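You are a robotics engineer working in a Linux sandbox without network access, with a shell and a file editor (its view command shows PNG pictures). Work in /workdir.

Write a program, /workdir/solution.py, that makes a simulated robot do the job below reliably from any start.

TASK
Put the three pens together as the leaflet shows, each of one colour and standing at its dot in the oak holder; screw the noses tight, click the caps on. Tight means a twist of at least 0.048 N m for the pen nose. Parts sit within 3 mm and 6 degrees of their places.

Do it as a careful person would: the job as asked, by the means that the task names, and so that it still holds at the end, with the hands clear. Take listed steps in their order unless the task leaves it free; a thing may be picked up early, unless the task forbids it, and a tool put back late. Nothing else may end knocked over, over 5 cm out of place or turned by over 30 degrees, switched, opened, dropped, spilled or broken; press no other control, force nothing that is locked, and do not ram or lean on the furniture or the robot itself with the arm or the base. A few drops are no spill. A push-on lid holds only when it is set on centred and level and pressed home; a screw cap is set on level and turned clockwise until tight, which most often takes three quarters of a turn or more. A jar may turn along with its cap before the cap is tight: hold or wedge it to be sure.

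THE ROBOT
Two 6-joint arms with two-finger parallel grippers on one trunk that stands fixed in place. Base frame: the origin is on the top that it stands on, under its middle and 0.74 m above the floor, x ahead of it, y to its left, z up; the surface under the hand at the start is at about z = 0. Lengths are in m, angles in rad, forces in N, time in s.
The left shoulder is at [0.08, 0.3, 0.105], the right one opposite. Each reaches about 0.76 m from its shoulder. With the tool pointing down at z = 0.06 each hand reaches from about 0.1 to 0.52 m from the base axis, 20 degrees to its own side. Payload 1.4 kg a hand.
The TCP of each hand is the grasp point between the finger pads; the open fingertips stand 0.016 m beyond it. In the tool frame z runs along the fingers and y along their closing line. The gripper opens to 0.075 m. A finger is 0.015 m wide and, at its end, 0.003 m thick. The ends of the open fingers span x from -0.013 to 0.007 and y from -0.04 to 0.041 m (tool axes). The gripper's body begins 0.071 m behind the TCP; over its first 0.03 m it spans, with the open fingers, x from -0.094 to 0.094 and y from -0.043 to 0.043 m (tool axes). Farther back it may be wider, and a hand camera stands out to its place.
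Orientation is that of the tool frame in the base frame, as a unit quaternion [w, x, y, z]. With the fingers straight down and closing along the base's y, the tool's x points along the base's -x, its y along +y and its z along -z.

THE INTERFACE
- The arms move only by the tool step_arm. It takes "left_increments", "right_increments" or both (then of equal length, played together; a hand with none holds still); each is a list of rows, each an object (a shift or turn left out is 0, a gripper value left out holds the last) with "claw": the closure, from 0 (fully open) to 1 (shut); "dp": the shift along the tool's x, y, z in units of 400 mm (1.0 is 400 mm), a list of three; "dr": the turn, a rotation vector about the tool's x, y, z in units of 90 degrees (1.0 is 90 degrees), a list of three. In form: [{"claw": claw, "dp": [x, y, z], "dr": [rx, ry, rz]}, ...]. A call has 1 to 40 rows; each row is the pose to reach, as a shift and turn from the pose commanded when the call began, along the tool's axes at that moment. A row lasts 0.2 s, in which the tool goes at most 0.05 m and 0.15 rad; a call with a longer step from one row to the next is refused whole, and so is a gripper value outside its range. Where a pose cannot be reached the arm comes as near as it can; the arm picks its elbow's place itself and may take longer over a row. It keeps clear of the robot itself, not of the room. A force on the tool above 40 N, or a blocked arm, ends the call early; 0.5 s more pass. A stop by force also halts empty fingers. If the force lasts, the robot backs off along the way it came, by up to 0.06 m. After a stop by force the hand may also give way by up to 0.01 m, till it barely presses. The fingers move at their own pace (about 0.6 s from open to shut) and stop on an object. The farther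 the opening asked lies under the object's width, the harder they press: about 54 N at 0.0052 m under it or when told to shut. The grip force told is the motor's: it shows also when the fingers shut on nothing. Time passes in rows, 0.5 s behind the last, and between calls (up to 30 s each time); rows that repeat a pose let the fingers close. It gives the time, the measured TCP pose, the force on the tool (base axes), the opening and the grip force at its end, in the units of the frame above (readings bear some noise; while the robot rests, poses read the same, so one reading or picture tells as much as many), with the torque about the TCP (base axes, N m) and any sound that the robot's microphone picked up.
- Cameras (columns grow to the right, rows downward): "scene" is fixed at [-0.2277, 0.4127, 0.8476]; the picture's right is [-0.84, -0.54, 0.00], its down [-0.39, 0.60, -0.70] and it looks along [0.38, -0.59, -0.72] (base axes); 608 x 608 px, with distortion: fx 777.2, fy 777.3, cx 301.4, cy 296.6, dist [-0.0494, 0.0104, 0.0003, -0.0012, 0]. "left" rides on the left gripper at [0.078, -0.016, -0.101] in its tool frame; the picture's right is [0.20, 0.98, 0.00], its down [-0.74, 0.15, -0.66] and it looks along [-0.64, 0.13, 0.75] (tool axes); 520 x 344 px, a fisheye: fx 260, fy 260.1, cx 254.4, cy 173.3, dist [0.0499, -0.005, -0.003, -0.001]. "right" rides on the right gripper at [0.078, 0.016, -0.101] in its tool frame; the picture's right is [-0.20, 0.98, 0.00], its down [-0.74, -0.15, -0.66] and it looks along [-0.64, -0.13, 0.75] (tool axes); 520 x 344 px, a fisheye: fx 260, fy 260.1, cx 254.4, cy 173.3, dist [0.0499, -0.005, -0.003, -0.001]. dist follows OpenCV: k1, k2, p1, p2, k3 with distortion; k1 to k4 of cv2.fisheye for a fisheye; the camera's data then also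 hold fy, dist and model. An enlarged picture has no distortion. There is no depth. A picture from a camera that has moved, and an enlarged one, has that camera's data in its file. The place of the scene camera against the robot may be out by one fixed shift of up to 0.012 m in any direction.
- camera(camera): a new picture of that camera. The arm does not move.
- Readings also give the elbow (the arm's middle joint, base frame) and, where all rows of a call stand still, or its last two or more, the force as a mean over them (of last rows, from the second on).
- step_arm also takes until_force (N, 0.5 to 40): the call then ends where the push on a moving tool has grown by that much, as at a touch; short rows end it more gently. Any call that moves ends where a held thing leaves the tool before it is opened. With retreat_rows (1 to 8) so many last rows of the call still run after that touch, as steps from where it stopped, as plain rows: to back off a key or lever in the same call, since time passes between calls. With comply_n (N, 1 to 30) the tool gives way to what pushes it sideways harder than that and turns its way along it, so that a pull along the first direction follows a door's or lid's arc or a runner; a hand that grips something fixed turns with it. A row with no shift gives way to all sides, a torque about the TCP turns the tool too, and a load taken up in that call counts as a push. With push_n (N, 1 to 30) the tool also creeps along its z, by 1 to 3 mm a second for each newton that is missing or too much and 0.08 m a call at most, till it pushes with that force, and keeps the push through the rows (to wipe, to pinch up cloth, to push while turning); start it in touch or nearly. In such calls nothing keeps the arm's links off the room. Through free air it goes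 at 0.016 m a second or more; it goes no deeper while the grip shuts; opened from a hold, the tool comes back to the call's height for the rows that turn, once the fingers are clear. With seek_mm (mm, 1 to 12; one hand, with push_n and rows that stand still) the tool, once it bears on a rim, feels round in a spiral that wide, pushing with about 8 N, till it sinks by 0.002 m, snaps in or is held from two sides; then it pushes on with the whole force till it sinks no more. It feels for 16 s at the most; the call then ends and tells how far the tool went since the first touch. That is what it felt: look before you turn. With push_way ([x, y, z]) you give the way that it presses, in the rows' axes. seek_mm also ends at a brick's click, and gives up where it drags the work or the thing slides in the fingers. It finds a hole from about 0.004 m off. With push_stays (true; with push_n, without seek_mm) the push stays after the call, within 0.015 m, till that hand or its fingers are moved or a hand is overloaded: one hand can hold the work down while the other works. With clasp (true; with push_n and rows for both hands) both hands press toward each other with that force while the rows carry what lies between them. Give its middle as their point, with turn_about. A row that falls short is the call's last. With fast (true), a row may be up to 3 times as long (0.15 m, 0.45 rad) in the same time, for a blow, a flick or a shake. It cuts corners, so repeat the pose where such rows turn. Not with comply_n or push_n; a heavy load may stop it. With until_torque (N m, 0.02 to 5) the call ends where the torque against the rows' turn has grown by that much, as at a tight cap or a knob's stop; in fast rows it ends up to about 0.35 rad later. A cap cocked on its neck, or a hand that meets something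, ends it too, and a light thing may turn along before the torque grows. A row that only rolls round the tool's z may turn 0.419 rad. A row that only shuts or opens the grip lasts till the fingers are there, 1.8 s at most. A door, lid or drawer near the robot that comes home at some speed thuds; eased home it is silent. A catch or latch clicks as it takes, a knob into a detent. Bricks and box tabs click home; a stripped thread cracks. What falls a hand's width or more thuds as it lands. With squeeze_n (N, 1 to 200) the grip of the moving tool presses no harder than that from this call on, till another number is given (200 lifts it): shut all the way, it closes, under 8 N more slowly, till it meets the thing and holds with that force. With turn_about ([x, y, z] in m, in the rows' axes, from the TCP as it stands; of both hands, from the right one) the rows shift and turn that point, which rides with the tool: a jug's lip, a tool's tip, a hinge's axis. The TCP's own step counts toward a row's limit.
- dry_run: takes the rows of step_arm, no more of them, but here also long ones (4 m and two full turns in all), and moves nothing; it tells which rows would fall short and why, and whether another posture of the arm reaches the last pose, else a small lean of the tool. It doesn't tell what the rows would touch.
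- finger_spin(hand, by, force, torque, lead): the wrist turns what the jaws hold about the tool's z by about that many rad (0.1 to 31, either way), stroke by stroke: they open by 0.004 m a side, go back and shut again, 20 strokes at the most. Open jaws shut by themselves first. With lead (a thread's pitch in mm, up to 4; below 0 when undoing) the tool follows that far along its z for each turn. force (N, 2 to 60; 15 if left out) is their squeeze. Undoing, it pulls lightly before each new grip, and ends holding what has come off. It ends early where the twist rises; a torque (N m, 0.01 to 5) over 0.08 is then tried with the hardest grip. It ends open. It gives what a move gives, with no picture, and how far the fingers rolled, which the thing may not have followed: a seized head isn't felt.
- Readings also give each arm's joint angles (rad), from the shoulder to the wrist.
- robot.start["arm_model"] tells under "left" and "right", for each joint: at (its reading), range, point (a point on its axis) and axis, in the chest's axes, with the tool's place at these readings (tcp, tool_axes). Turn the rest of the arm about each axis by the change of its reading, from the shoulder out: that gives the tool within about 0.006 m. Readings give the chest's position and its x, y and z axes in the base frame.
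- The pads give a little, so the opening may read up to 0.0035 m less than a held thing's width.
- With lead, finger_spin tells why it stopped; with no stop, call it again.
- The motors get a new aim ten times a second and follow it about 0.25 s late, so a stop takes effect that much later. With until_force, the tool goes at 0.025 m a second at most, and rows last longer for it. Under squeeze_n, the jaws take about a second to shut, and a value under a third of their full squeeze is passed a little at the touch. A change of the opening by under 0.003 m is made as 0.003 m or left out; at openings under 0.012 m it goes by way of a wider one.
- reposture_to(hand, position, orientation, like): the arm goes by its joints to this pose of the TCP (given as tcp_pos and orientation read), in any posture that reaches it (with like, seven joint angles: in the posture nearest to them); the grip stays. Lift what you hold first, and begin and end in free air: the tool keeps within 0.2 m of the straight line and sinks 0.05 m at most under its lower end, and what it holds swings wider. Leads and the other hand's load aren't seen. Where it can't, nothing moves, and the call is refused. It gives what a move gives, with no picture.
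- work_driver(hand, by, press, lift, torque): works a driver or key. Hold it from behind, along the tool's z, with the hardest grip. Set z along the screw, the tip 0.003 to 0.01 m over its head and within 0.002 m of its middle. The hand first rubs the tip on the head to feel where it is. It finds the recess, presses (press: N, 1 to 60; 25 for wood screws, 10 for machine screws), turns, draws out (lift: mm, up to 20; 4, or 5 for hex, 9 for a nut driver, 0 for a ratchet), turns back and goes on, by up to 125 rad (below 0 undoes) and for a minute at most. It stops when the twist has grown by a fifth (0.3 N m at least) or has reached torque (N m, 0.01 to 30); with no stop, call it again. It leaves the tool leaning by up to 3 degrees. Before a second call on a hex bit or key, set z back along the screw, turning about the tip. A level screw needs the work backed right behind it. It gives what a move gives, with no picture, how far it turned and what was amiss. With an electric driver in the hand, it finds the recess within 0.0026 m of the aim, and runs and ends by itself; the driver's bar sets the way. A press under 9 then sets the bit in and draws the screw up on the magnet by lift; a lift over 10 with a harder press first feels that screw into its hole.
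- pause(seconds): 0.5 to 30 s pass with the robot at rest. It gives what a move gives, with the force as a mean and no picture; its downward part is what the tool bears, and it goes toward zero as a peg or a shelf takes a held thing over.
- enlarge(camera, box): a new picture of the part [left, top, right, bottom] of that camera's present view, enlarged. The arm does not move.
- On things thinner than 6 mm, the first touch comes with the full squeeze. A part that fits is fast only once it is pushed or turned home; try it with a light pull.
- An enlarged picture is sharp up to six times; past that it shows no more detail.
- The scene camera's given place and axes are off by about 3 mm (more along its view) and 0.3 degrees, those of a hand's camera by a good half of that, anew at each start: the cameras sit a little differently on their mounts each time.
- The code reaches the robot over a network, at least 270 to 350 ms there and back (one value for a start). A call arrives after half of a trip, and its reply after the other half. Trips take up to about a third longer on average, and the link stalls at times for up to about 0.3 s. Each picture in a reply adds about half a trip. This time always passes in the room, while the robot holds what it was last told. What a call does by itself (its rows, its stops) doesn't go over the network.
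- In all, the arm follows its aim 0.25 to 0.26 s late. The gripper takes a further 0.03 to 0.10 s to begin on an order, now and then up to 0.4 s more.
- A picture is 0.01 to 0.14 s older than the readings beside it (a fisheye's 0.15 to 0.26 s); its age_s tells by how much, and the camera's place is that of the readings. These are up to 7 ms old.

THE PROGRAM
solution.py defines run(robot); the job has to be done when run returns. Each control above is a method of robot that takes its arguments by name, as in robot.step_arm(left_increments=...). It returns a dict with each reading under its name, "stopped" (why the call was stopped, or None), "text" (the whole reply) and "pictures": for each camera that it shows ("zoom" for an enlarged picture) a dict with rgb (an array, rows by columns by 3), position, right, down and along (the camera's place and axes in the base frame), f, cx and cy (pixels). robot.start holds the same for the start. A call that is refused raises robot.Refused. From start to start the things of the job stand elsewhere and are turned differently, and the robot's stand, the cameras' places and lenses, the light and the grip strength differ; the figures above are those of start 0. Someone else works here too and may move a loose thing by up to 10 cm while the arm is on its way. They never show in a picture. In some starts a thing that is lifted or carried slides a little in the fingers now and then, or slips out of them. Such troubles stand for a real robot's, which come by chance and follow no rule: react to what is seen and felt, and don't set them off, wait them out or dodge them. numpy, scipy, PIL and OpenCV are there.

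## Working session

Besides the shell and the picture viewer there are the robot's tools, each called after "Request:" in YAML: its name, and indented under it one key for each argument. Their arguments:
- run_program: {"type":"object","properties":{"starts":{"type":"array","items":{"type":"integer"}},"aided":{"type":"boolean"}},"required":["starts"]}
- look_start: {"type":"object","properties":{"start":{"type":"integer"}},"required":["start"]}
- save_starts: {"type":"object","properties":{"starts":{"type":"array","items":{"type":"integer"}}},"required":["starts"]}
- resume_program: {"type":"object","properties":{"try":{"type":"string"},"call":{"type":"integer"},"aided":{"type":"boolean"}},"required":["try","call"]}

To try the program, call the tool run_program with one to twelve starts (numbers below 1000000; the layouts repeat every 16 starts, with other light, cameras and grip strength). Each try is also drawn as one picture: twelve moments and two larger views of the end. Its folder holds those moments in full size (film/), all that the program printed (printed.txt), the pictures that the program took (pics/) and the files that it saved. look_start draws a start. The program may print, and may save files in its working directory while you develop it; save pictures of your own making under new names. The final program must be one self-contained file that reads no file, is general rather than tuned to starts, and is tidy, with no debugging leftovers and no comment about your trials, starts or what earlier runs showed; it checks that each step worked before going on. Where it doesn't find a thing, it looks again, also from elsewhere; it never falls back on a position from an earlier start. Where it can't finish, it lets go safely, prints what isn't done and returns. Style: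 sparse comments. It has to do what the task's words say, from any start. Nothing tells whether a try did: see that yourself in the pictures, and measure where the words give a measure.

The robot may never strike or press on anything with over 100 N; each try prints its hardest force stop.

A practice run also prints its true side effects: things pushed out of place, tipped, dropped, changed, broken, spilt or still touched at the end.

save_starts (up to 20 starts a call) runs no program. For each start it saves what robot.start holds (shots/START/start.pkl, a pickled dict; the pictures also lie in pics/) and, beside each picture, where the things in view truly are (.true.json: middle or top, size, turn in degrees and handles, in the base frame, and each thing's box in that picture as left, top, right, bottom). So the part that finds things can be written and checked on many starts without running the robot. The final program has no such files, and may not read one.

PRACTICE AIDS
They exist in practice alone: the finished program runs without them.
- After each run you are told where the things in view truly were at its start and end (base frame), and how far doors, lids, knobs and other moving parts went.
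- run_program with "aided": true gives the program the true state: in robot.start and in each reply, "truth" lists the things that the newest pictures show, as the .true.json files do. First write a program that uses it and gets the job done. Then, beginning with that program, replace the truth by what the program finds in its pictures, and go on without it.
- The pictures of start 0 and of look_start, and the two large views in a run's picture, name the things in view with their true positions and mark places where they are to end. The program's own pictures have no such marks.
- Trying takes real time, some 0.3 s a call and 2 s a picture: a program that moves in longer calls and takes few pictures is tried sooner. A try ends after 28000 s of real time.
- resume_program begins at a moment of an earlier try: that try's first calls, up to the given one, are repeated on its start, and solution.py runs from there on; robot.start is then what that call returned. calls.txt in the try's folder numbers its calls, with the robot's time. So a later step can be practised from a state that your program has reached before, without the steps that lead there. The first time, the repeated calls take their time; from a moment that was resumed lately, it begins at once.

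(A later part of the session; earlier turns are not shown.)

```bash
cd /workdir; cat src/c_things.py src/d_arm.py
```

```text
# Per kind, from its lower end: the coloured cylinders (radius, from, to), the rims that bound the colour
# (radius, height, colour inside or outside, visible angles from the near side) and steel contours (radius, height).
SHAPES = {
    "barrel": dict(length=0.076, grip=0.056, sides=[(0.00645, 0, 0.066)],
                   rims=[(0.00645, 0, 1, 0, 1.3), (0.0048, 0.066, -1, 0, 1.4), (0.00645, 0.066, 1, 1.3, 2.1)], steel=[]),
    "refill": dict(length=0.104, grip=0.076, sides=[(0.00286, 0.050, 0.079)],
                   rims=[(0.00286, 0.050, 1, 0, 1.3), (0.0013, 0.084, -1, 0, 0.6)],
                   steel=[[(0.0016, 0), (0.0028, 0.002), (0.0028, 0.05)], [(0.00125, 0.085), (0.00125, 0.1)]]),
    "nose": dict(length=0.036, grip=0.022, sides=[(0.00705, 0, 0.003), (0.00603, 0.003, 0.022)],
                 rims=[(0.00705, 0, 1, 0, 1.4), (0.00705, 0.003, 1, 1.3, 1.9), (0.00603, 0.022, -1, 0, 1.1)], steel=[]),
    "cap": dict(length=0.059, grip=0.040, sides=[(0.0077, 0, 0.052)],
                rims=[(0.0077, 0, 1, 0, 1.3), (0.0077, 0.052, -1, 0, 1.1)], steel=[]),
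}
# Heights of the parts' lower ends in a finished pen in the holder.
SEATS = {"barrel": 0.006, "refill": 0.010, "nose": 0.072, "cap": 0.075}
HOLE_RADIUS = 0.00666
DOT_RADIUS = 0.008

# Per fixture: half its depth and length, its height, the spacing along its rows,
# and for each row its offset and the height on which it stands.
FIXTURES = {
    "holder": dict(half=(0.035, 0.105), top=0.034, pitch=0.065, rows={"dot": (-0.019, 0.0342)}),
    "barrel rack": dict(half=(0.055, 0.070), top=0.028, pitch=0.050,
                        rows={"barrel": (0.032, 0.005), "refill": (-0.032, 0.005)}),
    "cap rack": dict(half=(0.0548, 0.0697), top=0.012, pitch=0.050,
                     rows={"cap": (0.032, 0.012), "nose": (-0.032, 0.012)}),
}
HOLE_OFFSET = 0.008


class Fixture:
    """The holder or a rack; colours gives for each of its rows the colours in their order."""

    def __init__(self, name, T=np.eye(4), colours=None):
        self.name, self.T, self.colours = name, T, colours
        self.half, self.top, self.pitch, self.rows = FIXTURES[name].values()

    def place(self, row, index):
        x, z = self.rows.get(row, (HOLE_OFFSET, self.top))
        return np.array([x, (index - 1) * self.pitch, z])

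    def colour_height(self, row):
        if row not in SHAPES:
            return self.top
        foot, sides = self.rows[row][1], SHAPES[row]["sides"]
        return (max(self.top, foot + sides[0][1]) + foot + sides[-1][2]) / 2

    def stock(self):
        return [Part(row, colour, self.T @ shift(self.place(row, index)), self)
                for row in self.rows if row in SHAPES for index, colour in enumerate(self.colours[row])]

    def corners(self):
        return np.array([[-1, -1, 0], [1, -1, 0], [1, 1, 0], [-1, 1, 0]]) * [*self.half, 0] + UP * self.top

    def outline(self, eye):
        outline = Outline()
        for P, Q in zip(self.corners(), np.roll(self.corners(), -1, 0)):
            along = unit(Q - P)
            out = np.cross(along, UP)
            kind = "oak" if self.name == "holder" else "dark"
            down = UP * self.top * (kind == "dark" and (eye - P) @ out > 0)
            count = int(np.linalg.norm(Q - P) / 0.004)
            outline.line(P + 0.004 * along - down, Q - 0.004 * along - down, out, kind, count)
        for index, colour in enumerate(self.colours.get("dot", ())):
            outline.arc(self.place("dot", index), DOT_RADIUS, 0, np.pi, 1, colour, 20)
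            outline.arc(self.place("hole", index), HOLE_RADIUS, 0, np.pi, 1, "dark", 20)
        return outline

    def marks(self):
        return [(apply(self.T, self.place("dot", i)), c) for i, c in enumerate(self.colours.get("dot", ()))] * 3

    def solid(self):
        """Points (x, y, z, radius) that stand for it in clearance checks."""
        x, y = np.meshgrid(np.linspace(-1, 1, 9) * self.half[0], np.linspace(-1, 1, 15) * self.half[1])
        return np.c_[apply(self.T, np.c_[x.ravel(), y.ravel(), np.full(x.size, self.top)]), np.zeros(x.size)]


class Part:
    """T is the pose of its lower end, with z up its axis; shown is the stretch of it that is bare."""

    def __init__(self, kind, colour, T, fixture):
        self.kind, self.colour, self.T, self.fixture = kind, colour, T, fixture
        self.length, self.grip, self.sides, self.rims, self.steel = SHAPES[kind].values()
        self.radius, self.band = self.sides[-1][0], (self.sides[0][1], self.sides[-1][2])
        self.shown = [max(0.0, fixture.top - T[2, 3]), self.length]

    def __str__(self):
        return f"{self.colour} {self.kind}"

    def at(self, height):
        return apply(self.T, UP * height)

    def outline(self, eye):
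        outline = Outline()
        toward = heading(eye)
        for radius, low, high in self.sides:
            edge = np.arccos(min(1, radius / np.hypot(*eye[:2])))
            low, high = max(low, self.shown[0]) + 0.0005, min(high, self.shown[1]) - 0.0005
            for angle in (toward - edge, toward + edge) if high > low else ():
                e = np.array([np.cos(angle), np.sin(angle), 0])
                outline.line(radius * e + UP * low, radius * e + UP * high, e, self.colour, 2 + int((high - low) / 0.0015))
        for contour in self.steel:
            for (r0, z0), (r1, z1) in zip(contour, contour[1:]):
                for side in (-1, 1) if self.shown[0] <= z0 and z1 <= self.shown[1] else ():
                    e = rot(UP * (toward + side * np.pi / 2))[:, 0]
                    outline.line(r0 * e + UP * z0, r1 * e + UP * z1, e, "steel", 3 + int((z1 - z0) / 0.002))
            if contour[0][1] == self.shown[0] == 0 < self.shown[1]:
                outline.arc(UP * 0, contour[0][0], toward, 1.1, 1, "steel", 6)
        for radius, z, sign, first, last in self.rims:
            for side in (-1, 1) if self.shown[0] <= z <= self.shown[1] else ():
                count = 1 + int(radius * (last - first) / 0.0008)
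                outline.arc(UP * z, radius, toward + side * (first + last) / 2, (last - first) / 2, sign, self.colour, count)
        return outline

    def marks(self):
        low, high = max(self.band[0], self.shown[0]), min(self.band[1], self.shown[1])
        return [(self.at(z), self.colour) for z in np.linspace(low, high, 5)[1:-1] if high > low]

    def solid(self):
        heights = np.linspace(0.7 * self.radius, self.length - 0.7 * self.radius, 14)
        return np.c_[self.at(heights[:, None]), np.full(14, self.radius)]

    def hides(self, eye, X):
        """Whether the part stands between the eye and each of the points."""
        eye, X = apply(inv(self.T), eye), apply(inv(self.T), X)
        way = X - eye
        t = np.clip(-(way[:, :2] @ eye[:2]) / ((way[:, :2] ** 2).sum(1) + 1e-12), 0, 1)
        ends = np.sort((np.array(self.shown) - eye[2]) / (way[:, 2:] + 1e-12), 1)
        t = np.clip(t, ends[:, 0], ends[:, 1])
        off = np.linalg.norm(eye[:2] + t[:, None] * way[:, :2], axis=1)
        return (off < self.radius + 0.001) & (t > 0) & (t < 1 - 1e-3)


def gripper_distance(P, gap):
    """About how far points (tool frame) lie from the fingers, their carriage and the wrist."""
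    x, y, z = P[..., 0], np.abs(P[..., 1]), P[..., 2]
    back = np.interp(z, [-0.05, -0.04, -0.02, 0, 0.016], [-0.1, -0.066, -0.041, -0.023, -0.009])
    thick = np.interp(z, [-0.05, -0.01, 0.016], [0.034, 0.009, 0.003])
    finger = np.maximum.reduce([0.75 * (back - x), x - 0.006, gap / 2 - y, y - gap / 2 - thick, z - 0.016, -0.06 - z])
    body = np.maximum.reduce([-0.1 - x, x - 0.01, y - max(0.045, gap / 2 + 0.034), z + 0.055, -0.1 - z])
    wrist = np.maximum.reduce([np.hypot(x + 0.044, y) - 0.032, z + 0.075, -0.24 - z])
    return np.minimum.reduce([finger, body, wrist])


def gripper_solid(gap, camera):
    """Points (x, y, z, radius) in the tool frame on the hand's outer corners and its camera."""
    wide = max(0.045, gap / 2 + 0.034)
    side = np.array([[0, gap / 2 + 0.002, 0.014, 0.003], [-0.02, gap / 2 + 0.006, 0, 0.003],
                     [-0.06, gap / 2 + 0.02, -0.04, 0.005], [-0.097, wide - 0.003, -0.055, 0.003],
                     [-0.097, wide - 0.003, -0.095, 0.003], [0.005, wide - 0.003, -0.055, 0.003]])
    middle = [[-0.097, 0, -0.055, 0.003], [-0.044, 0, -0.13, 0.035], [-0.044, 0, -0.2, 0.04], [*camera, 0.03]]
    return np.vstack([side, side * [1, -1, 1, 1], middle])
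class Arm:
    """One arm and its camera. Poses are true ones unless they are called read or commanded."""

    def __init__(self, robot, side):
        self.robot, self.side = robot, side
        self.kin = Kinematics(robot.start, side)
        self.q = self.kin.rest
        self.note(robot.start)
        self.command = self.read
        self.aim = self.last_seen = self.q
        self.lens = View(robot.start["pictures"][side])
        self.mount = inv(self.read) @ self.lens.T
        self.bias = np.zeros(6)
        # How far each joint stops short of its aim after moving down or up.
        self.lag = np.array([[-0.01, -0.01, -0.02, -0.015, -0.012, -0.013], [0.008, 0.01, 0.02, 0.015, 0.012, 0.013]])

    def note(self, reply):
        w, x, y, z = reply[self.side + "_orientation"]
        self.read = pose(Rotation.from_quat([x, y, z, w]).as_matrix(), reply[self.side + "_tcp_pos"])
        self.q = self.kin.inverse(self.read, self.q)[0]
        self.angles = list(reply[self.side + "_joint angles"])
        self.gap = reply[self.side + "_finger_gap"]
        self.force = np.array(reply[self.side + "_wrist_force"])
        self.twist = reply[self.side + "_ft_torque"][2]
        return reply

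    @property
    def T(self):
        return self.kin.forward(self.q + self.bias)

    def seen_at(self, T):
        self.bias = self.kin.inverse(T, self.q + self.bias)[0] - self.q
        self.last_seen = self.q

    def solid(self, T, gap):
        points = gripper_solid(gap, self.mount[:3, 3])
        return np.c_[apply(T, points[:, :3]), points[:, 3]]

    def way_since_seen(self):
        return np.abs(self.q - self.last_seen).max()

    def doubt(self, rough):
        """Weights for the camera's pose error, which grows with the way since it was last seen."""
        T, axes, points = self.kin.chain(self.q + self.bias)
        J = np.vstack([np.cross(axes, (T @ self.mount)[:3, 3] - points).T, axes.T])
        way = 1 if rough else self.way_since_seen()
        spread = min(0.001 + 0.01 * way, 0.012) ** 2 * J @ J.T + np.diag([0.0001 + 0.001 * way] * 3 + [0.0005] * 3) ** 2
        return np.linalg.inv(np.linalg.cholesky(spread))

    def joints(self, T, near=None):
        """The joint readings at the true pose T, and their margin to the limits."""
        q, margin = self.kin.inverse(T, None if near is None else near + self.bias)
        q = q - self.bias
        if margin > -1:
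            margin = min((q - self.kin.limits[:, 0]).min(), (self.kin.limits[:, 1] - q).min())
        return q, margin

    def rows(self, aims, gap=None):
        rows = []
        for q in aims:
            step = inv(self.command) @ self.kin.forward(q)
            rows.append({"dp": (step[:3, 3] / 0.4).tolist(), "dr": (rotvec(step[:3, :3]) / (np.pi / 2)).tolist()})
            if gap is not None:
                rows[-1]["claw"] = float(np.clip(1 - gap / 0.075, 0, 1))
        return rows

    def play(self, aims, gap=None, **options):
        aims = np.clip(aims, self.kin.limits[:, 0] + 0.003, self.kin.limits[:, 1] - 0.003)
        jump = difference(self.kin.forward(aims[0]), self.command)
        count = int(max(np.linalg.norm(jump[:3]) / 0.035, np.linalg.norm(jump[3:]) / 0.12))
        aims = np.vstack([np.linspace(self.aim, aims[0], count + 2)[1:-1], aims])
        for first in range(0, len(aims), 40):
            some = aims[first:first + 40]
            reply = self.note(self.robot.step_arm(**{self.side + "_increments": self.rows(some, gap)}, **options))
            self.aim = some[-1]
            self.command = self.kin.forward(self.aim)
            if reply["stopped"]:
                self.aim, self.command = self.q, self.read
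                break
            if "out of reach" in reply["text"]:
                self.resync()
                return dict(reply, stopped="out of reach")
        return reply

    def line(self, q, T, step):
        """Joint readings along the straight way from q to the true pose T."""
        start = self.kin.forward(q + self.bias)
        d = difference(T, start)
        count = int(max(1, np.ceil(np.linalg.norm(d[:3]) / step), np.ceil(np.linalg.norm(d[3:]) / 0.115)))
        way = []
        for t in np.arange(1, count + 1) / count:
            q = self.joints(pose(rot(t * d[3:]) @ start[:3, :3], start[:3, 3] + t * d[:3]), q)[0]
            way.append(q)
        return way

    def follow(self, way, gap=None, learn=True, **options):
        """Go through these joint readings, leading each joint by its friction."""
        way = np.array(way)
        steps = np.diff(np.vstack([self.q, way]), axis=0)
        left = way[-1] - self.q
        lead = np.where(np.abs(steps) > 0.002, np.sign(steps), np.sign(left) * (np.abs(left) > 0.002))
        aims = way + self.lag.mean(0) + lead * np.diff(self.lag, axis=0) / 2
        start = self.q
        reply = self.play([*aims, aims[-1], aims[-1]], gap, **options)
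        if learn and not reply["stopped"]:
            for j in np.flatnonzero(lead[-1]):
                miss = np.clip(way[-1, j] - self.q[j], -0.02, 0.02)
                stuck = abs(self.q[j] - start[j]) < 0.001
                self.lag[int(lead[-1, j] > 0), j] += miss if stuck else 0.6 * miss
            self.lag = np.clip(self.lag, [[-0.045], [0.002]], [[-0.002], [0.045]])
        return reply

    def go(self, *poses, step=0.02, **options):
        way = [self.q]
        for T in poses:
            way += self.line(way[-1], T, step)
        return self.follow(way[1:], **options)

    def sweep(self, *corners):
        """Joint readings from the present ones through the corners, in steps that a row can take."""
        way = [self.q]
        for q in corners:
            far = np.linalg.norm(self.kin.forward(q)[:3, 3] - self.kin.forward(way[-1])[:3, 3])
            way += list(np.linspace(way[-1], q, 2 + int(max(np.linalg.norm(q - way[-1]) / 0.085, far / 0.018)))[1:])
        return way[1:]

    def settle(self, T, tolerance, tries=4, point=np.zeros(3)):
        """Approach T again and again until that point of the tool is within the tolerance; friction scatters it."""
        for attempt in range(tries):
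            miss = apply(self.T, point) - apply(T, point)
            turn = np.linalg.norm(difference(self.T, T)[3:])
            if np.hypot(*miss[:2]) < tolerance * (1 + attempt / 15) and abs(miss[2]) < max(tolerance, 0.0012) and turn < 0.02:
                break
            if np.linalg.norm(miss) > 0.006 or turn > 0.06:
                self.go(T, step=0.004)
            else:
                self.approach(T)
        dbg('    settled', attempt, miss * 1e3)  #D

    def push(self, force, rows=3, **options):
        """Press straight down with that force."""
        way = (self.T[:3, :3].T @ -UP).tolist()
        reply = self.note(self.robot.step_arm(**{self.side + "_increments": [{"dp": [0, 0, 0]}] * rows},
                                              push_n=force, push_way=way, **options))
        self.aim, self.command = self.q, self.read
        return reply

    def jaws(self, gap, **options):
        return self.play([self.aim] * 3, gap, **options)

    def approach(self, T):
        """Back off and come down to T, so that every joint arrives from the same side each time."""
        q = self.joints(T, self.q)[0]
        back = self.joints(shift(UP * 0.002) @ T, q)[0] - q
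        back = np.where(back < -0.001, np.minimum(back, -0.007), np.maximum(back, 0.007))
        way, joint = (back < 0).astype(int), np.arange(6)
        if not self.play([q + back + self.lag[1 - way, joint]] * 3 + [q + self.lag[way, joint]] * 3)["stopped"]:
            self.lag[way, joint] += 0.3 * np.clip(q - self.q, -0.008, 0.008)

    def leaning(self, T):
        """Joint readings at T's place, with the tool leaning outward as far as the joints need."""
        axis = np.cross(unit((T[:3, 3] - self.kin.base) * [1, 1, 0]), UP)
        for lean in np.arange(0, 0.7, 0.07):
            q, margin = self.joints(pose(rot(axis * lean) @ T[:3, :3], T[:3, 3]))
            if margin > 0.06:
                return q

    def short_rows(self, way):
        text = self.robot.dry_run(**{self.side + "_increments": self.rows(way)})["text"]
        found = re.search(r"fall short: row ([\d, ]+)", text)
        return {int(n) - 1 for n in re.findall(r"\d+", found[1])} if found else set()

    def passes(self, way):
        return not self.short_rows(way[::-1][::1 + len(way) // 40][::-1])

    def reaches(self, *poses, spare=0.0):
        """Whether the arm gets to these true poses, and nearer its base by spare, without meeting the robot."""
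        if min(self.joints(T)[1] for T in poses) < 0.03:
            return False
        way, last, rows = [], self.T, set()
        for T in poses:
            first, end = (heading(U[:3, 3] - self.kin.base) for U in (last, T))
            if np.linalg.norm((T - last)[:2, 3]) > 0.03:
                for angle in np.linspace(first, end, 2 + int(abs(end - first) / 0.8)):
                    way.append(self.joints(tool(angle, rad(10), self.kin.base + rot(UP * angle) @ [0.26, 0, 0.1]))[0])
            rows.add(len(way))
            way.append(self.joints(shift(-spare * rot(UP * end)[:, 0]) @ T)[0])
            last = T
        return not rows & self.short_rows(way)

    def resync(self):
        """After calls that move the command by themselves: command a known pose again."""
        x, y, z, w = Rotation.from_matrix(self.read[:3, :3]).as_quat()
        self.aim, self.command = self.q, self.read
        self.note(self.robot.reposture_to(hand=self.side, position=self.read[:3, 3].tolist(),
                                          orientation=[w, x, y, z], like=self.angles))

    def picture(self, around=None, size=0):
        """The whole view, or an enlarged one about a point in the camera's frame."""
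        if around is None:
            view = View(self.robot.camera(camera=self.side)["pictures"][self.side])
        else:
            limit = np.array(self.lens.rgb.shape[1::-1])
            corner = np.clip(self.lens.pixels(around) - size / 2, 0, limit - size)
            box = [int(v) for v in (*corner, *(corner + size))]
            view = View(self.robot.enlarge(camera=self.side, box=box)["pictures"]["zoom"])
        self.read = view.T @ inv(self.mount)
        self.q = self.kin.inverse(self.read, self.q)[0]
        return view
```

```bash
cd /workdir; cat src/e_bench.py
```

```text
def coloured_spots(view, camera):
    """For each colour, the rays (base frame) to the patches of that colour."""
    spots = {}
    for colour in COLOURS:
        mask = (cv2.blur(tint(view.rgb, colour), (2, 2), anchor=(1, 1)) > 0.16).astype(np.uint8)
        _, _, stats, centres = cv2.connectedComponentsWithStats(mask)
        rays = view.rays(centres[1:][(stats[1:, 4] > 8) & (stats[1:, 4] < 2500)]) @ camera[:3, :3].T
        spots[colour] = rays[rays[:, 2] < -0.3]
    return spots


def guess_fixtures(view, camera):
    """Fixtures whose rows would explain three evenly spaced patches of the three colours."""
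    spots, eye = coloured_spots(view, camera), camera[:3, 3]
    for name in FIXTURES:
        model = Fixture(name)
        points = {row: {c: eye + rays * (model.colour_height(row) - eye[2]) / rays[:, 2:] for c, rays in spots.items()}
                  for row in model.rows}
        row = next(iter(model.rows))
        for order in itertools.permutations(COLOURS):
            for A, B, C in itertools.product(*(points[row][c] for c in order)):
                if abs(np.linalg.norm(C - A) / model.pitch - 2) > 0.35 or np.linalg.norm(A + C - 2 * B) > 0.016:
                    continue
                R = rot(UP * (heading(C - A) - np.pi / 2))
                T = pose(R, ((A + B + C) / 3 - R @ model.place(row, 1)) * [1, 1, 0])
                colours = {row: order}
                for other in list(model.rows)[1:]:
                    near = [{c: np.linalg.norm((X - apply(T, model.place(other, i)))[:, :2], axis=1).min(initial=0.022)
                             for c, X in points[other].items()} for i in range(3)]
                    best = min(itertools.permutations(COLOURS), key=lambda o: sum(n[c] for n, c in zip(near, o)))
                    if sum(n[c] < 0.018 for n, c in zip(near, best)) >= 2:
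                        colours[other] = best
                if len(colours) == len(model.rows):
                    yield Fixture(name, T, colours)


class Bench:
    """What stands where, as the hand cameras have seen it."""

    def __init__(self, right, left):
        self.right, self.left = right, left
        self.fixtures, self.parts = {}, []
        self.held, self.hold = None, np.eye(4)
        self.middles = [0.0]

    def part(self, kind, colour):
        return next(p for p in self.parts if (p.kind, p.colour) == (kind, colour))

    def carry_along(self):
        if self.held:
            self.held.T = self.right.T @ self.hold

    def visible(self, thing, camera, arm):
        """The thing's outline (base frame) without what the parts and the hands hide."""
        eye = camera[:3, 3]
        outline = Outline().join(thing.outline(apply(inv(thing.T), eye)), thing.T)
        hidden = np.zeros(len(outline.X), bool)
        for part in self.parts:
            if part is not thing:
                hidden |= part.hides(eye, outline.X)
        rays, far = unit(outline.X - eye)[:, None], np.linalg.norm(outline.X - eye, axis=1)[:, None]
        steps = np.arange(0.06, 0.17, 0.002)
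        P = apply(arm.mount @ inv(camera), eye + rays * steps[:, None])
        hidden |= ((gripper_distance(P, arm.gap) < 0.0015) & (steps < far)).any(1)
        if arm is self.left:
            P = apply(inv(self.right.T), outline.X[:, None] - rays * np.arange(0, 0.1, 0.002)[:, None])
            hidden |= (gripper_distance(P, self.right.gap) < 0.001).any(1)
        return Outline().join(outline, keep=~hidden)

    def scene(self, fixture, camera, arm, skip=None):
        outline = self.visible(fixture, camera, arm)
        for part in self.parts if fixture.name != "holder" else ():
            if part.fixture is fixture and part is not skip:
                outline.join(self.visible(part, camera, arm))
        return outline

    def sightings(self, view):
        """The fixtures in a picture of the right hand, each with the camera's pose in its frame."""
        arm, best = self.right, {}
        camera = arm.T @ arm.mount
        for fixture in guess_fixtures(view, camera):
            self.parts = fixture.stock()
            U, share, count = fit([view], inv(camera), lambda U: self.scene(fixture, inv(U), arm),
                                  lambda U: difference(inv(U), camera) / ([0.015] * 3 + [0.06] * 3), (9, 6, 4, 2))
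            if share > 0.55: dbg('  guess', fixture.name, fixture.T[:2, 3], share, count)  #D
            if share > 0.66 and count > max(110, best.get(fixture.name, [0])[0]):
                best[fixture.name] = count, fixture, arm.q, inv(U @ fixture.T)
        self.parts = []
        return list(best.values())

    def arrange(self, sightings):
        """Place the fixtures, together with the joints' offsets, so that all sightings agree."""
        arm = self.right
        self.fixtures = {fixture.name: fixture for _, fixture, _, _ in sorted(sightings, key=lambda s: s[0])}
        names = list(self.fixtures)

        def places(x):
            return {n: pose(rot(UP * a), [px, py, 0]) for n, (px, py, a) in zip(names, x[6:].reshape(-1, 3))}

        def errors(x):
            misses = [difference(arm.kin.forward(q + x[:6]) @ arm.mount, places(x)[fixture.name] @ camera)
                      for _, fixture, q, camera in sightings]
            return np.r_[(np.array(misses) / ([0.003] * 3 + [0.012] * 3)).ravel(), x[:6] / 0.04]

        first = [v for f in self.fixtures.values() for v in (*f.T[:2, 3], heading(f.T[:3, 0]))]
        x = least_squares(errors, np.r_[np.zeros(6), first], loss="soft_l1").x
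        arm.bias = x[:6]
        for name, T in places(x).items():
            self.fixtures[name].T = T
        self.parts = [part for fixture in self.fixtures.values() for part in fixture.stock()]
        self.holder = self.fixtures["holder"]
        dbg('arranged', x[:6] * 57.3, x[6:].reshape(-1, 3) * [1e3, 1e3, 57.3], np.abs(errors(x)).max())  #D

    def look(self, fixture, arm=None, zoom=None, skip=None):
        """Find the hand's true pose from the fixture's edges; zoom is a point and a width to enlarge."""
        arm = arm or self.right
        views = [arm.picture()]
        camera = arm.T @ arm.mount
        self.carry_along()

        def refit(T, rough, reaches):
            weights = arm.doubt(rough)
            return fit(views, T, lambda U: self.scene(fixture, inv(U), arm, skip),
                       lambda U: weights @ difference(inv(U), camera), reaches)

        for rough in (arm.way_since_seen() > 0.3, True):
            T = inv(camera)
            if rough:
                marks = [m for t in (*self.fixtures.values(), *self.parts) if t is not self.held for m in t.marks()]
                T = best_turn(views[0], [(apply(T, X), c) for X, c in marks], rad(9), rad(4)) @ T
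            T, share, count = refit(T, rough, (9, 6, 4, 2) if rough else (6, 3, 2))
            dbg('  look', arm.side, fixture.name, rough, share, count, difference(inv(T), camera) * ([1e3] * 3 + [57.3] * 3))  #D
            if share > 0.55 and count > 40:
                break
        else:
            overlay(views[0], T, self.scene(fixture, inv(T), arm, skip), 'lost')  #D
            raise Trouble(f"the {arm.side} camera does not find the {fixture.name}")
        if zoom:
            X = apply(T, zoom[0])
            views.append(arm.picture(X, max(58, int(zoom[1] * arm.lens.f[0] / np.linalg.norm(X)))))
            T = refit(T, rough, (2, 2))[0]
        arm.seen_at(inv(T) @ inv(arm.mount))
        self.carry_along()
        keep(self, arm, views)  #D
        return views[-1]

    def sight(self, arm, view, part, height, span, lean=0.004):
        """Where the part's point at that height shows, against where it is thought to be.

        Gives two ways across the line of sight (sideways, upward), the offsets along them,
        its lean as a rotation vector, and the share of its outline that was found.
        """
        camera = arm.T @ arm.mount
        anchor = part.T @ shift(UP * height)
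        outline = self.visible(part, camera, arm)
        outline = Outline().join(outline, inv(anchor), view.shows(view.pixels(apply(inv(camera), outline.X)), 10))
        if len(outline.X) < 6:
            return np.zeros((2, 3)), np.zeros(2), np.zeros(3), 0.0
        start = inv(camera) @ anchor
        ray, axis = unit(start[:3, 3]), start[:3, 2]
        side = unit(np.cross(axis, ray))
        ways, turns = np.array([side, np.cross(ray, side), ray]), np.array([side, np.cross(axis, side), axis])

        def prior(U):
            d = difference(U, start)
            return np.r_[ways @ d[:3] / [span, span, 1e-5], turns @ d[3:] / [1e-4, lean, 1e-4]]

        pivot = shift(UP * (part.grip - height))
        leans = sorted(np.arange(-int(lean / 0.012), int(lean / 0.012) + 1) * 0.012, key=abs)
        starts = [start @ pivot @ pose(rot(turns[1] @ start[:3, :3] * a)) @ inv(pivot) for a in leans]
        T, share, count = fit([view], best_place(view, starts, outline, part.colour, span), lambda U: outline, prior, (4, 2, 2))
        d = difference(T, start)
        dbg('    sight', arm.side, str(part), share, count, ways[:2] @ d[:3] * 1e3, 'lean', turns[1] @ d[3:] * 57.3)  #D
        overlay(view, T, outline, arm.side[0] + part.kind)  #D
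        return ways[:2] @ camera[:3, :3].T, ways[:2] @ d[:3], camera[:3, :3] @ d[3:], share

    def compare(self, target, height, span):
        """See the held part's foot and the target from both hands; errors common to both cancel."""
        part = self.held
        middle = (part.at(0) + target.at(height)) / 2 if target else part.at(0)
        width = 0.045 + (abs(part.at(0)[2] - middle[2]) * 2)
        arms = self.right, self.left
        views = [self.look(self.holder, arm, (middle, width)) for arm in arms]
        rise = 0.0
        for thing, z in ([(target, height)] if target else []) + [(part, 0.0)]:
            above = self.sight(self.right, views[0], thing, z, span)
            beside = self.sight(self.left, views[1], thing, z, span, 0.05 if thing is part and part.kind != "nose" else 0.004)
            if min(above[3], beside[3]) < 0.3:
                raise Trouble(f"the {thing} does not show where it should")
            move = np.linalg.solve([above[0][0], *beside[0]], [above[1][0], *beside[1]])
            if thing is target:
                rise = move[2]
                target.T = shift(move - UP * rise) @ target.T
            else:
                part.T = pose(rot(beside[2]) @ part.T[:3, :3], part.at(0) + move - UP * rise)
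        self.hold = inv(self.right.T) @ part.T
        self.middles.append(apply(self.hold, UP * part.grip)[1])
        dbg('  hold', apply(self.hold, UP * part.grip) * 1e3, self.hold[:3, 2] * 57.3, 'rise', rise * 1e3)  #D

    def grasp(self, yaw, pitch, X):
        """The hand's pose that has X midway between the pads."""
        return tool(yaw, pitch, X) @ shift([0, -np.median(self.middles), 0])

    def holding(self, yaw, pitch, X):
        """The hand's pose that has the held part upright with its foot at X."""
        R = tool(yaw, pitch)[:3, :3]
        R = swing(R @ self.hold[:3, 2], UP) @ R
        return pose(R, X - R @ self.hold[:3, 3])

    def obstacles(self, arm, ignore=()):
        other = self.left if arm is self.right else self.right
        things = [t for t in (*self.fixtures.values(), *self.parts)
                  if t not in ignore and not (t is self.held and arm is self.right)]
        return np.vstack([t.solid() for t in things] + [other.solid(other.T, other.gap)])

    def clearance(self, arm, T, gap, obstacles):
        """How far the hand and its load, at T, stay from the obstacles and from the table."""
        hand = arm.solid(T, gap)
        balls = hand[-1:]
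        if self.held and arm is self.right:
            load = self.held.solid()
            balls = np.vstack([balls, np.c_[apply(T @ self.hold @ inv(self.held.T), load[:, :3]), load[:, 3]]])
        apart = np.linalg.norm(balls[:, None, :3] - obstacles[:, :3], axis=2) - balls[:, 3:] - obstacles[:, 3]
        fingers = gripper_distance(apply(inv(T), obstacles[:, :3]), gap) - obstacles[:, 3]
        return min(apart.min(), fingers.min(), (hand[:, 2] - hand[:, 3]).min())

    def room_behind(self, arm, T, gap):
        """How far the hand stays from the leaflet, should its easel stand right behind the fixtures."""
        back = self.holder.T[:3, 0] * np.sign(self.holder.T[0, 0])
        edge = max((apply(f.T, f.corners()) @ back).max() for f in self.fixtures.values())
        hand = arm.solid(T, gap)
        return (0.89 * (edge + 0.5 * hand[:, 2] - hand[:, :3] @ back) - hand[:, 3]).min()

    def risk(self, arm, poses, gap, ignore=()):
        """Zero for poses well clear of everything, about one where the hand touches."""
        obstacles = self.obstacles(arm, ignore)
        near = min(self.clearance(arm, T, gap, obstacles) for T in poses)
        behind = min(self.room_behind(arm, T, gap) for T in poses)
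        return max(0, 1 - near / 0.02) ** 2 + 0.2 * max(0, 1 - behind / 0.015)
```

```bash
cd /workdir; cat src/f_job.py
```

```text
OPEN = 0.03
PITCH = {"barrel": rad(20), "refill": rad(20), "nose": 0.0, "cap": rad(10)}
TIGHT = 0.048
THREAD_TURNS = 3.5
SCREW_PRESS = 22

# Places (x, y, yaw) of the right hand from which it searches the table.
LOOKOUTS = [(0.2, -0.36, -80), (0.2, -0.13, -80), (0.2, -0.19, 80), (0.19, 0.0, 90), (0.19, 0.05, 80)]
MORE_LOOKOUTS = [(0.16, 0.09, 90), (0.22, -0.05, 60), (0.22, -0.12, 90), (0.22, -0.25, 90), (0.22, -0.2, -60),
                 (0.22, -0.3, -90), (0.22, -0.43, -80), (0.16, -0.5, 0)]


class Job:
    def __init__(self, robot):
        self.robot = robot
        self.right, self.left = Arm(robot, "right"), Arm(robot, "left")
        self.bench = Bench(self.right, self.left)
        self.done = []
        self.watching = None

    def survey(self):
        arm, bench = self.right, self.bench
        sightings = bench.sightings(arm.lens)
        for number, (x, y, yaw) in enumerate(LOOKOUTS + MORE_LOOKOUTS):
            if number >= len(LOOKOUTS) and len({s[1].name for s in sightings}) == len(FIXTURES):
                break
            q = arm.leaning(tool(rad(yaw), 0, [x, y, 0.16]))
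            if q is not None and arm.passes(arm.sweep(q)):
                arm.follow(arm.sweep(q))
                sightings += bench.sightings(arm.picture())
        missing = set(FIXTURES) - {s[1].name for s in sightings}
        if missing:
            raise Trouble("could not find the " + " and the ".join(sorted(missing)))
        bench.arrange(sightings)

    def travel(self, arm, T, gap=None):
        """Go to T over everything, by the safest of some ways that the arm can take."""
        bench, start = self.bench, arm.T
        end = arm.joints(T)[0]
        ways = [arm.sweep(end)]
        for rise, bulge in itertools.product((0, 0.02, 0.04, 0.06, 0.09, 0.12), (0, 0.025, -0.025)):
            height = min(start[2, 3], T[2, 3]) + rise
            tops = [arm.leaning(shift(UP * max(0, height - U[2, 3])) @ U) for U in (start, T)]
            if all(q is not None for q in tops):
                middle = arm.kin.forward(np.mean(tops, 0) + arm.bias)
                out = unit((middle[:3, 3] - arm.kin.base) * [1, 1, 0])
                over = arm.leaning(shift(out * bulge) @ middle)
                if over is not None:
                    ways.append(arm.sweep(tops[0], over, tops[1], end))

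        def cost(way):
            poses = [arm.kin.forward(q + arm.bias) for q in way]
            between = [U for U in poses if min(np.linalg.norm((U - E)[:2, 3]) for E in (start, T)) > 0.008]
            return bench.risk(arm, between or poses[-1:], max(arm.gap, gap or 0)) + 0.001 * len(way)

        for value, way in sorted(((cost(way), way) for way in ways), key=lambda c: c[0])[:8]:
            if value < 0.9 and arm.passes(way):
                dbg('travel', arm.side, T[:3, 3], 'cost', value, len(way), 'top', max(arm.kin.forward(q)[2, 3] for q in way))  #D
                arm.follow(way, gap)
                return
        dbg('costs', sorted(round(cost(w), 2) for w in ways))  #D
        raise Trouble(f"the {arm.side} arm finds no free way")

    def stand_aside(self):
        """Take the left hand out of the right one's way."""
        arm = self.left
        T = tool(0, rad(10), arm.kin.base + [0.15, 0.07, 0.16])
        if self.watching is None:
            arm.follow(arm.sweep(arm.leaning(T)))
        elif self.watching >= 0:
            self.travel(arm, T)
        self.watching = -1

    def watch(self, index):
        """Bring the left camera to a side view of that pen's place."""
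        arm, bench = self.left, self.bench
        if self.watching == index:
            return
        hole = self.hole(index) * [1, 1, 0]
        row = bench.holder.T[:3, 1] * np.sign(bench.holder.T[:3, 1] @ (arm.kin.base - hole))
        probe = hole + np.linspace(0.07, 0.12, 6)[:, None] * UP
        others = [p for p in bench.parts if np.linalg.norm(p.at(0)[:2] - hole[:2]) > 0.02 and p is not bench.held]
        options = []
        for turn, far in itertools.product(rad([0, 7, -7, 14]), (0.2, 0.23)):
            way = rot(UP * turn) @ row
            T = tool(heading(-way), rad(40), hole + way * far + UP * 0.145)
            hidden = sum(p.hides((T @ arm.mount)[:3, 3], probe).mean() for p in others)
            options.append((bench.risk(arm, [T], arm.gap) + 0.3 * hidden + far + 0.1 * abs(turn), T))
        self.travel(arm, self.first_in_reach(arm, [(cost, [T], T) for cost, T in options]))
        self.watching = index
        bench.look(bench.holder, arm)

    def first_in_reach(self, arm, options):
        """Of (cost, poses, result), the result with the least cost whose poses the arm reaches."""
        for spare in (0.008, 0.004, 0):
            for cost, poses, result in sorted(options, key=lambda o: o[0]):
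                if cost < 1.3 and arm.reaches(*poses, spare=spare):
                    dbg('choice', arm.side, cost, heading(-poses[0][:3, 0]) * 57.3, poses[0][:3, 3] * 1e3, spare)  #D
                    return result
        raise Trouble(f"the {arm.side} arm cannot reach that place")

    def hole(self, index):
        return apply(self.bench.holder.T, self.bench.holder.place("hole", index))

    def seat(self, kind, index):
        return shift(self.hole(index) * [1, 1, 0] + UP * SEATS[kind])

    def fetch(self, part, index):
        """Pick the part up. Gives the hand's yaw against the part's fixture."""
        arm, bench, rack = self.right, self.bench, part.fixture
        pitch, facing = PITCH[part.kind], heading(rack.T[:3, 0])
        over = max(p.at(p.length)[2] for p in bench.parts if p.fixture is rack) + 0.032 - part.at(part.grip)[2]
        options = []
        # A cap's clip lies along its rack's x: the pads must miss it.
        for turn in rad([-34, -17, 0, 17, 34] if part.kind == "cap" else np.arange(-120, 121, 10)):
            G = bench.grasp(facing + turn, pitch, part.at(part.grip))
            poses = [shift(UP * over) @ G, G]
            cost = bench.risk(arm, poses, OPEN, [part, rack]) - 0.1 * min(0.3, *(arm.joints(T)[1] for T in poses))
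            if part.kind == "cap":
                poses += [tool(heading(bench.holder.T[:3, 0]) + turn, pitch, self.hole(index) + UP * z) for z in (0.08, 0.135)]
            options.append((cost, poses, (turn, G)))
        turn, G = self.first_in_reach(arm, options)
        self.travel(arm, shift(UP * over) @ G, OPEN)
        bench.look(rack)
        for height, tolerance in ((part.length - part.grip + 0.024, 0.002), (0.012, 0.002), (0, 0.001)):
            arm.go(shift(UP * height) @ G, step=0.007)
            bench.look(rack)
            arm.settle(shift(UP * height) @ G, tolerance)
        arm.jaws(0, squeeze_n=200)
        dbg('shut', str(part), arm.gap * 1e3, difference(arm.T, G)[:3] * 1e3)  #D
        if abs(arm.gap - (2 * part.radius - 0.0012)) > 0.0015:
            arm.jaws(OPEN)
            raise Trouble(f"the fingers did not close on the {part}")
        bench.look(rack, skip=part)
        bench.held, bench.hold = part, inv(arm.T) @ part.T
        arm.go(shift(UP * (part.shown[0] + 0.014)) @ arm.T, step=0.005)
        part.shown[0] = 0
        bench.carry_along()
        return turn

    def bring(self, part, index, mouth, turns=rad([0, -15, 15, 30, -30])):
        """Carry the part to above the pen's place, whose top is at the height mouth."""
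        arm, bench = self.right, self.bench
        facing, pitch, place = heading(bench.holder.T[:3, 0]), PITCH[part.kind], self.hole(index) * [1, 1, 0]
        pen = [p for p in bench.parts if np.linalg.norm(p.at(0)[:2] - place[:2]) < 0.02]
        lowest = SEATS[part.kind] + 0.024 * (part.kind == "refill")
        options = []
        for rank, turn in enumerate(turns):
            poses = [bench.holding(facing + turn, pitch, place + UP * z) for z in (mouth + 0.012, lowest)]
            options.append((bench.risk(arm, poses, OPEN, [bench.holder, *pen]) + 0.03 * rank, poses, turn))
        self.yaw = facing + self.first_in_reach(arm, options)
        self.travel(arm, bench.holding(self.yaw, pitch, place + UP * (mouth + 0.012)))
        bench.look(bench.holder)
        self.watch(index)

    def holding(self, X, z):
        return self.bench.holding(self.yaw, PITCH[self.bench.held.kind], [X[0], X[1], z])

    def align(self, index, target, height, z, tolerance, span=0.002):
        """Hold the part's foot at the height z, over the target's point or over the hole."""
        bench, part = self.bench, self.bench.held
        X = target.at(height) if target else self.hole(index)
        for attempt in range(6):
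            self.right.settle(self.holding(X, z), tolerance, 12, bench.hold[:3, 3])
            bench.compare(target, height, span if attempt == 0 else 0.002)
            X = target.at(height) if target else self.hole(index)
            miss = part.at(0) - [X[0], X[1], z]
            dbg('align', str(part), attempt, miss * 1e3, 'tilt', part.T[:2, 2] * 57.3)  #D
            truth(X)  #D
            if np.hypot(*miss[:2]) < tolerance * (1.3 + attempt / 6) and abs(miss[2]) < 0.002 and part.T[2, 2] > np.cos(rad(1.5)):
                break
        return X

    def lower(self, X, z):
        """Lower the part's foot toward the height z. Gives by how much it stays above."""
        self.right.go(self.holding(X, z), step=0.002, learn=False)
        self.bench.carry_along()
        dbg('lower', z, (self.bench.held.at(0) - [X[0], X[1], z]) * 1e3, 'F', self.right.force)  #D
        return self.bench.held.at(0)[2] - z

    def feel_in(self, X, mouth, depth):
        """Let the part feel its way into the opening under it. Tells whether it went that deep."""
        arm, bench = self.right, self.bench
        if self.lower(X, mouth - 0.006) > 0.003:
            arm.push(10, seek_mm=3)
            arm.resync()
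            bench.look(bench.holder)
            dbg('seek', (bench.held.at(0) - X) * 1e3, bench.held.at(0)[2])  #D
            if bench.held.at(0)[2] > mouth - 0.004:
                return False
        return bench.held.at(0)[2] < mouth - depth or self.lower(X, mouth - depth) < 0.006

    def let_go(self, index):
        arm, bench, part = self.right, self.bench, self.bench.held
        arm.resync()
        arm.jaws(OPEN)
        bench.held = None
        self.seated(part, index)
        self.withdraw(part.at(part.length)[2])

    def withdraw(self, top):
        arm = self.right
        arm.go(shift(UP * max(0.005, top + 0.024 - arm.T[2, 3])) @ arm.T, step=0.006)

    def seated(self, part, index):
        """Note the part as sitting in its pen, with what it covers and what covers it."""
        bench = self.bench
        part.T, part.fixture = self.seat(part.kind, index), bench.holder
        pen = [p for p in bench.parts if p.colour == part.colour and p.fixture is bench.holder]
        for p in pen:
            p.T = self.seat(p.kind, index)
            p.shown = [max(0, bench.holder.top - SEATS[p.kind]), p.length]
            if p.kind == "refill":
                p.shown[0] = SEATS["barrel"] + SHAPES["barrel"]["length"] - SEATS["refill"]

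    def check_seat(self, part, tolerance):
        bench = self.bench
        height = (max(part.band[0], part.shown[0]) + part.band[1]) / 2
        view = bench.look(bench.holder, self.left, (part.at(height), 0.075))
        _, offset, lean, share = bench.sight(self.left, view, part, height, 0.004, 0.02)
        dbg('CHECK', str(part), offset * 1e3, np.linalg.norm(lean) * 57.3, share)  #D
        truth(part.at(0))  #D
        if share < 0.3 or abs(offset[1]) > tolerance or abs(offset[0]) > 0.003:
            raise Trouble(f"the {part} does not sit in its place")

    def insert(self, part, index):
        """A barrel into its hole, or a refill into its barrel."""
        bench = self.bench
        barrel = bench.part("barrel", part.colour) if part.kind == "refill" else None
        mouth = barrel.at(barrel.length)[2] if barrel else bench.holder.top
        self.stand_aside()
        self.fetch(part, index)
        self.bring(part, index, mouth)
        self.align(index, barrel, 0.066, mouth + 0.009, 0.004, span=0.008)
        for _ in range(4):
            X = self.align(index, barrel, 0.066, mouth + 0.0025, 0.0006)
            if self.feel_in(X, mouth, part.grip - 0.022 if barrel else 0.027):
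                break
            self.right.go(self.holding(X, mouth + 0.006), step=0.003)
        else:
            raise Trouble(f"the {part} does not go in")
        self.let_go(index)
        self.check_seat(part, 0.002)

    def mount_nose(self, nose, index):
        arm, bench = self.right, self.bench
        barrel, refill = bench.part("barrel", nose.colour), bench.part("refill", nose.colour)
        tip, stub = refill.at(refill.length)[2], barrel.at(barrel.length)[2]
        self.fetch(nose, index)
        self.bring(nose, index, tip, rad([30, 15, 45, 0]))
        for attempt in range(6):
            X = self.align(index, refill, 0.09, tip + 0.004, 0.0007, span=0.006)
            aside = 0.0015 * min(attempt, 1) * np.array([np.cos(2.4 * attempt), np.sin(2.4 * attempt), 0])
            if self.lower(X + aside, tip - 0.018) < 0.003:
                break
            arm.go(self.holding(X, tip + 0.004), step=0.003)
        else:
            raise Trouble(f"the {nose} does not pass over the refill")
        refill.shown = [0, 0]
        for _ in range(12):
            X = self.align(index, barrel, 0.066, stub + 0.002, 0.00035)
            self.lower(X, stub - 0.009)
            self.yaw -= rad(15)
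            if self.lower(X, stub - 0.009) < 0.005:
                break
            arm.go(self.holding(X, stub + 0.003), step=0.003, learn=False)
            self.yaw += rad(15)
        else:
            raise Trouble(f"the {nose} does not go onto the thread")
        ck(self, 'on_' + nose.colour)  #D
        self.screw(nose, index)

    def stroke_range(self, X):
        """The yaws between which the hand can turn about the upright line through X."""
        arm, bench = self.right, self.bench
        pen = [p for p in bench.parts if np.linalg.norm(p.at(0)[:2] - X[:2]) < 0.02]
        ends = [self.yaw, self.yaw]
        for end, step in ((0, -rad(15)), (1, rad(15))):
            while ends[1] - ends[0] < rad(119):
                poses = [bench.grasp(ends[end] + step, 0, X - UP * down) for down in (0, 0.04)]
                if ends[end] + step < self.yaw - rad(46) or bench.risk(arm, poses[:1], OPEN, pen) > 0.6 or not arm.reaches(*poses, spare=0.004):
                    break
                ends[end] += step
        dbg('range', np.array(ends) * 57.3)  #D
        return ends

    def stroke(self, aim, first, last, stops=0):
        """Turn clockwise while aiming at a point under the grip. Gives the mean press and twist, or None if stopped."""
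        arm, bench = self.right, self.bench
        way, felt = arm.line(arm.aim, bench.grasp(first, 0, aim), 0.003), []
        for yaw in np.linspace(first, last, max(1, stops) + 1)[1:]:
            way += arm.line(way[-1] if way else arm.aim, bench.grasp(yaw, 0, aim), 0.01)
            if arm.play([*way, way[-1], way[-1]])["stopped"]:
                return None
            way = []
            felt.append((arm.force[2], arm.twist))
        dbg('   felt', np.array(felt).T[0], np.array(felt).T[1], (arm.aim - arm.q)[5] * 1e3)  #D
        arm.resync()
        return np.mean(felt, 0)

    def screw(self, nose, index):
        """Screw the nose home, pressing the barrel down; at the end the pen is also wedged in its hole."""
        arm, bench = self.right, self.bench
        X = self.seat("nose", index)[:3, 3] + UP * (nose.grip + 0.001)
        low, high = self.stroke_range(X)
        if self.yaw > low + 0.1:
            self.stroke(X - UP * 0.012, self.yaw, low)
        bench.held = None
        self.seated(nose, index)
        sideways = np.cross(UP, unit((X - arm.kin.base) * [1, 1, 0]))
        depth, turns, free, tight = 0.018, 0, [], 0
        for _ in range(int(8 * 2 * np.pi / (high - low))):
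            arm.jaws(OPEN)
            G = bench.grasp(high, 0, X)
            arm.go(G)
            bench.look(bench.holder)
            arm.settle(G, 0.0015)
            arm.jaws(0, squeeze_n=54)
            last = turns > THREAD_TURNS
            measure = last or (turns > 0.6 and len(free) < 3)
            wedge = min(0.028, 0.018 + 0.006 * (turns - THREAD_TURNS)) if last else 0
            felt = self.stroke(X - UP * depth + sideways * wedge, high, low, 8 * measure)
            if felt is None:
                depth *= 0.85
                continue
            press, twist = felt
            turns += (high - low) / (2 * np.pi)
            if last:
                tight += twist - np.mean(free) > 1.15 * TIGHT
            elif measure:
                free.append(twist)
            dbg('stroke', turns, 'press', press, 'twist', twist, 'gain', twist - np.mean(free or [0]), 'depth', depth, wedge)  #D
            if measure: truth(X, True)  #D
            if tight == 2:
                break
            depth = min(0.04, depth * np.clip((SCREW_PRESS / max(press, 1)) ** 0.6, 0.8, 1.2))
        else:
            raise Trouble(f"the {nose} does not come tight")
        arm.jaws(OPEN)
        self.withdraw(SEATS["refill"] + SHAPES["refill"]["length"])
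        self.check_seat(nose, 0.0015)

    def mount_cap(self, cap, index):
        arm, bench = self.right, self.bench
        nose, tip = bench.part("nose", cap.colour), SEATS["refill"] + SHAPES["refill"]["length"]
        turn = self.fetch(cap, index)
        self.bring(cap, index, tip, [turn])
        for _ in range(4):
            X = self.align(index, nose, 0.012, tip + 0.006, 0.001, span=0.006)
            if self.lower(X, tip - 0.014) < 0.004 and self.lower(X, SEATS["cap"] + 0.001) < 0.006:
                break
            arm.go(self.holding(X, tip + 0.006), step=0.003)
        else:
            raise Trouble(f"the {cap} does not go over the nose")
        if not any("snap" in arm.push(force, rows=8)["text"] for force in (18, 24, 30, 30)):
            raise Trouble(f"the {cap} does not click")
        self.let_go(index)
        self.check_seat(cap, 0.0015)

    def steps(self):
        """The leaflet's order; among the pens, the one farthest from the left camera first."""
        order = sorted(range(3), key=lambda i: -np.linalg.norm(self.hole(i) - self.left.kin.base))
        return [(self.bench.part(kind, self.bench.holder.colours["dot"][i]), i) for kind in SHAPES for i in order]

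    def assemble(self):
        for part, index in self.steps():
            if part not in self.done:
                ck(self, '%02d' % len(self.done))  #D
                {"nose": self.mount_nose, "cap": self.mount_cap}.get(part.kind, self.insert)(part, index)
                self.done.append(part)
```

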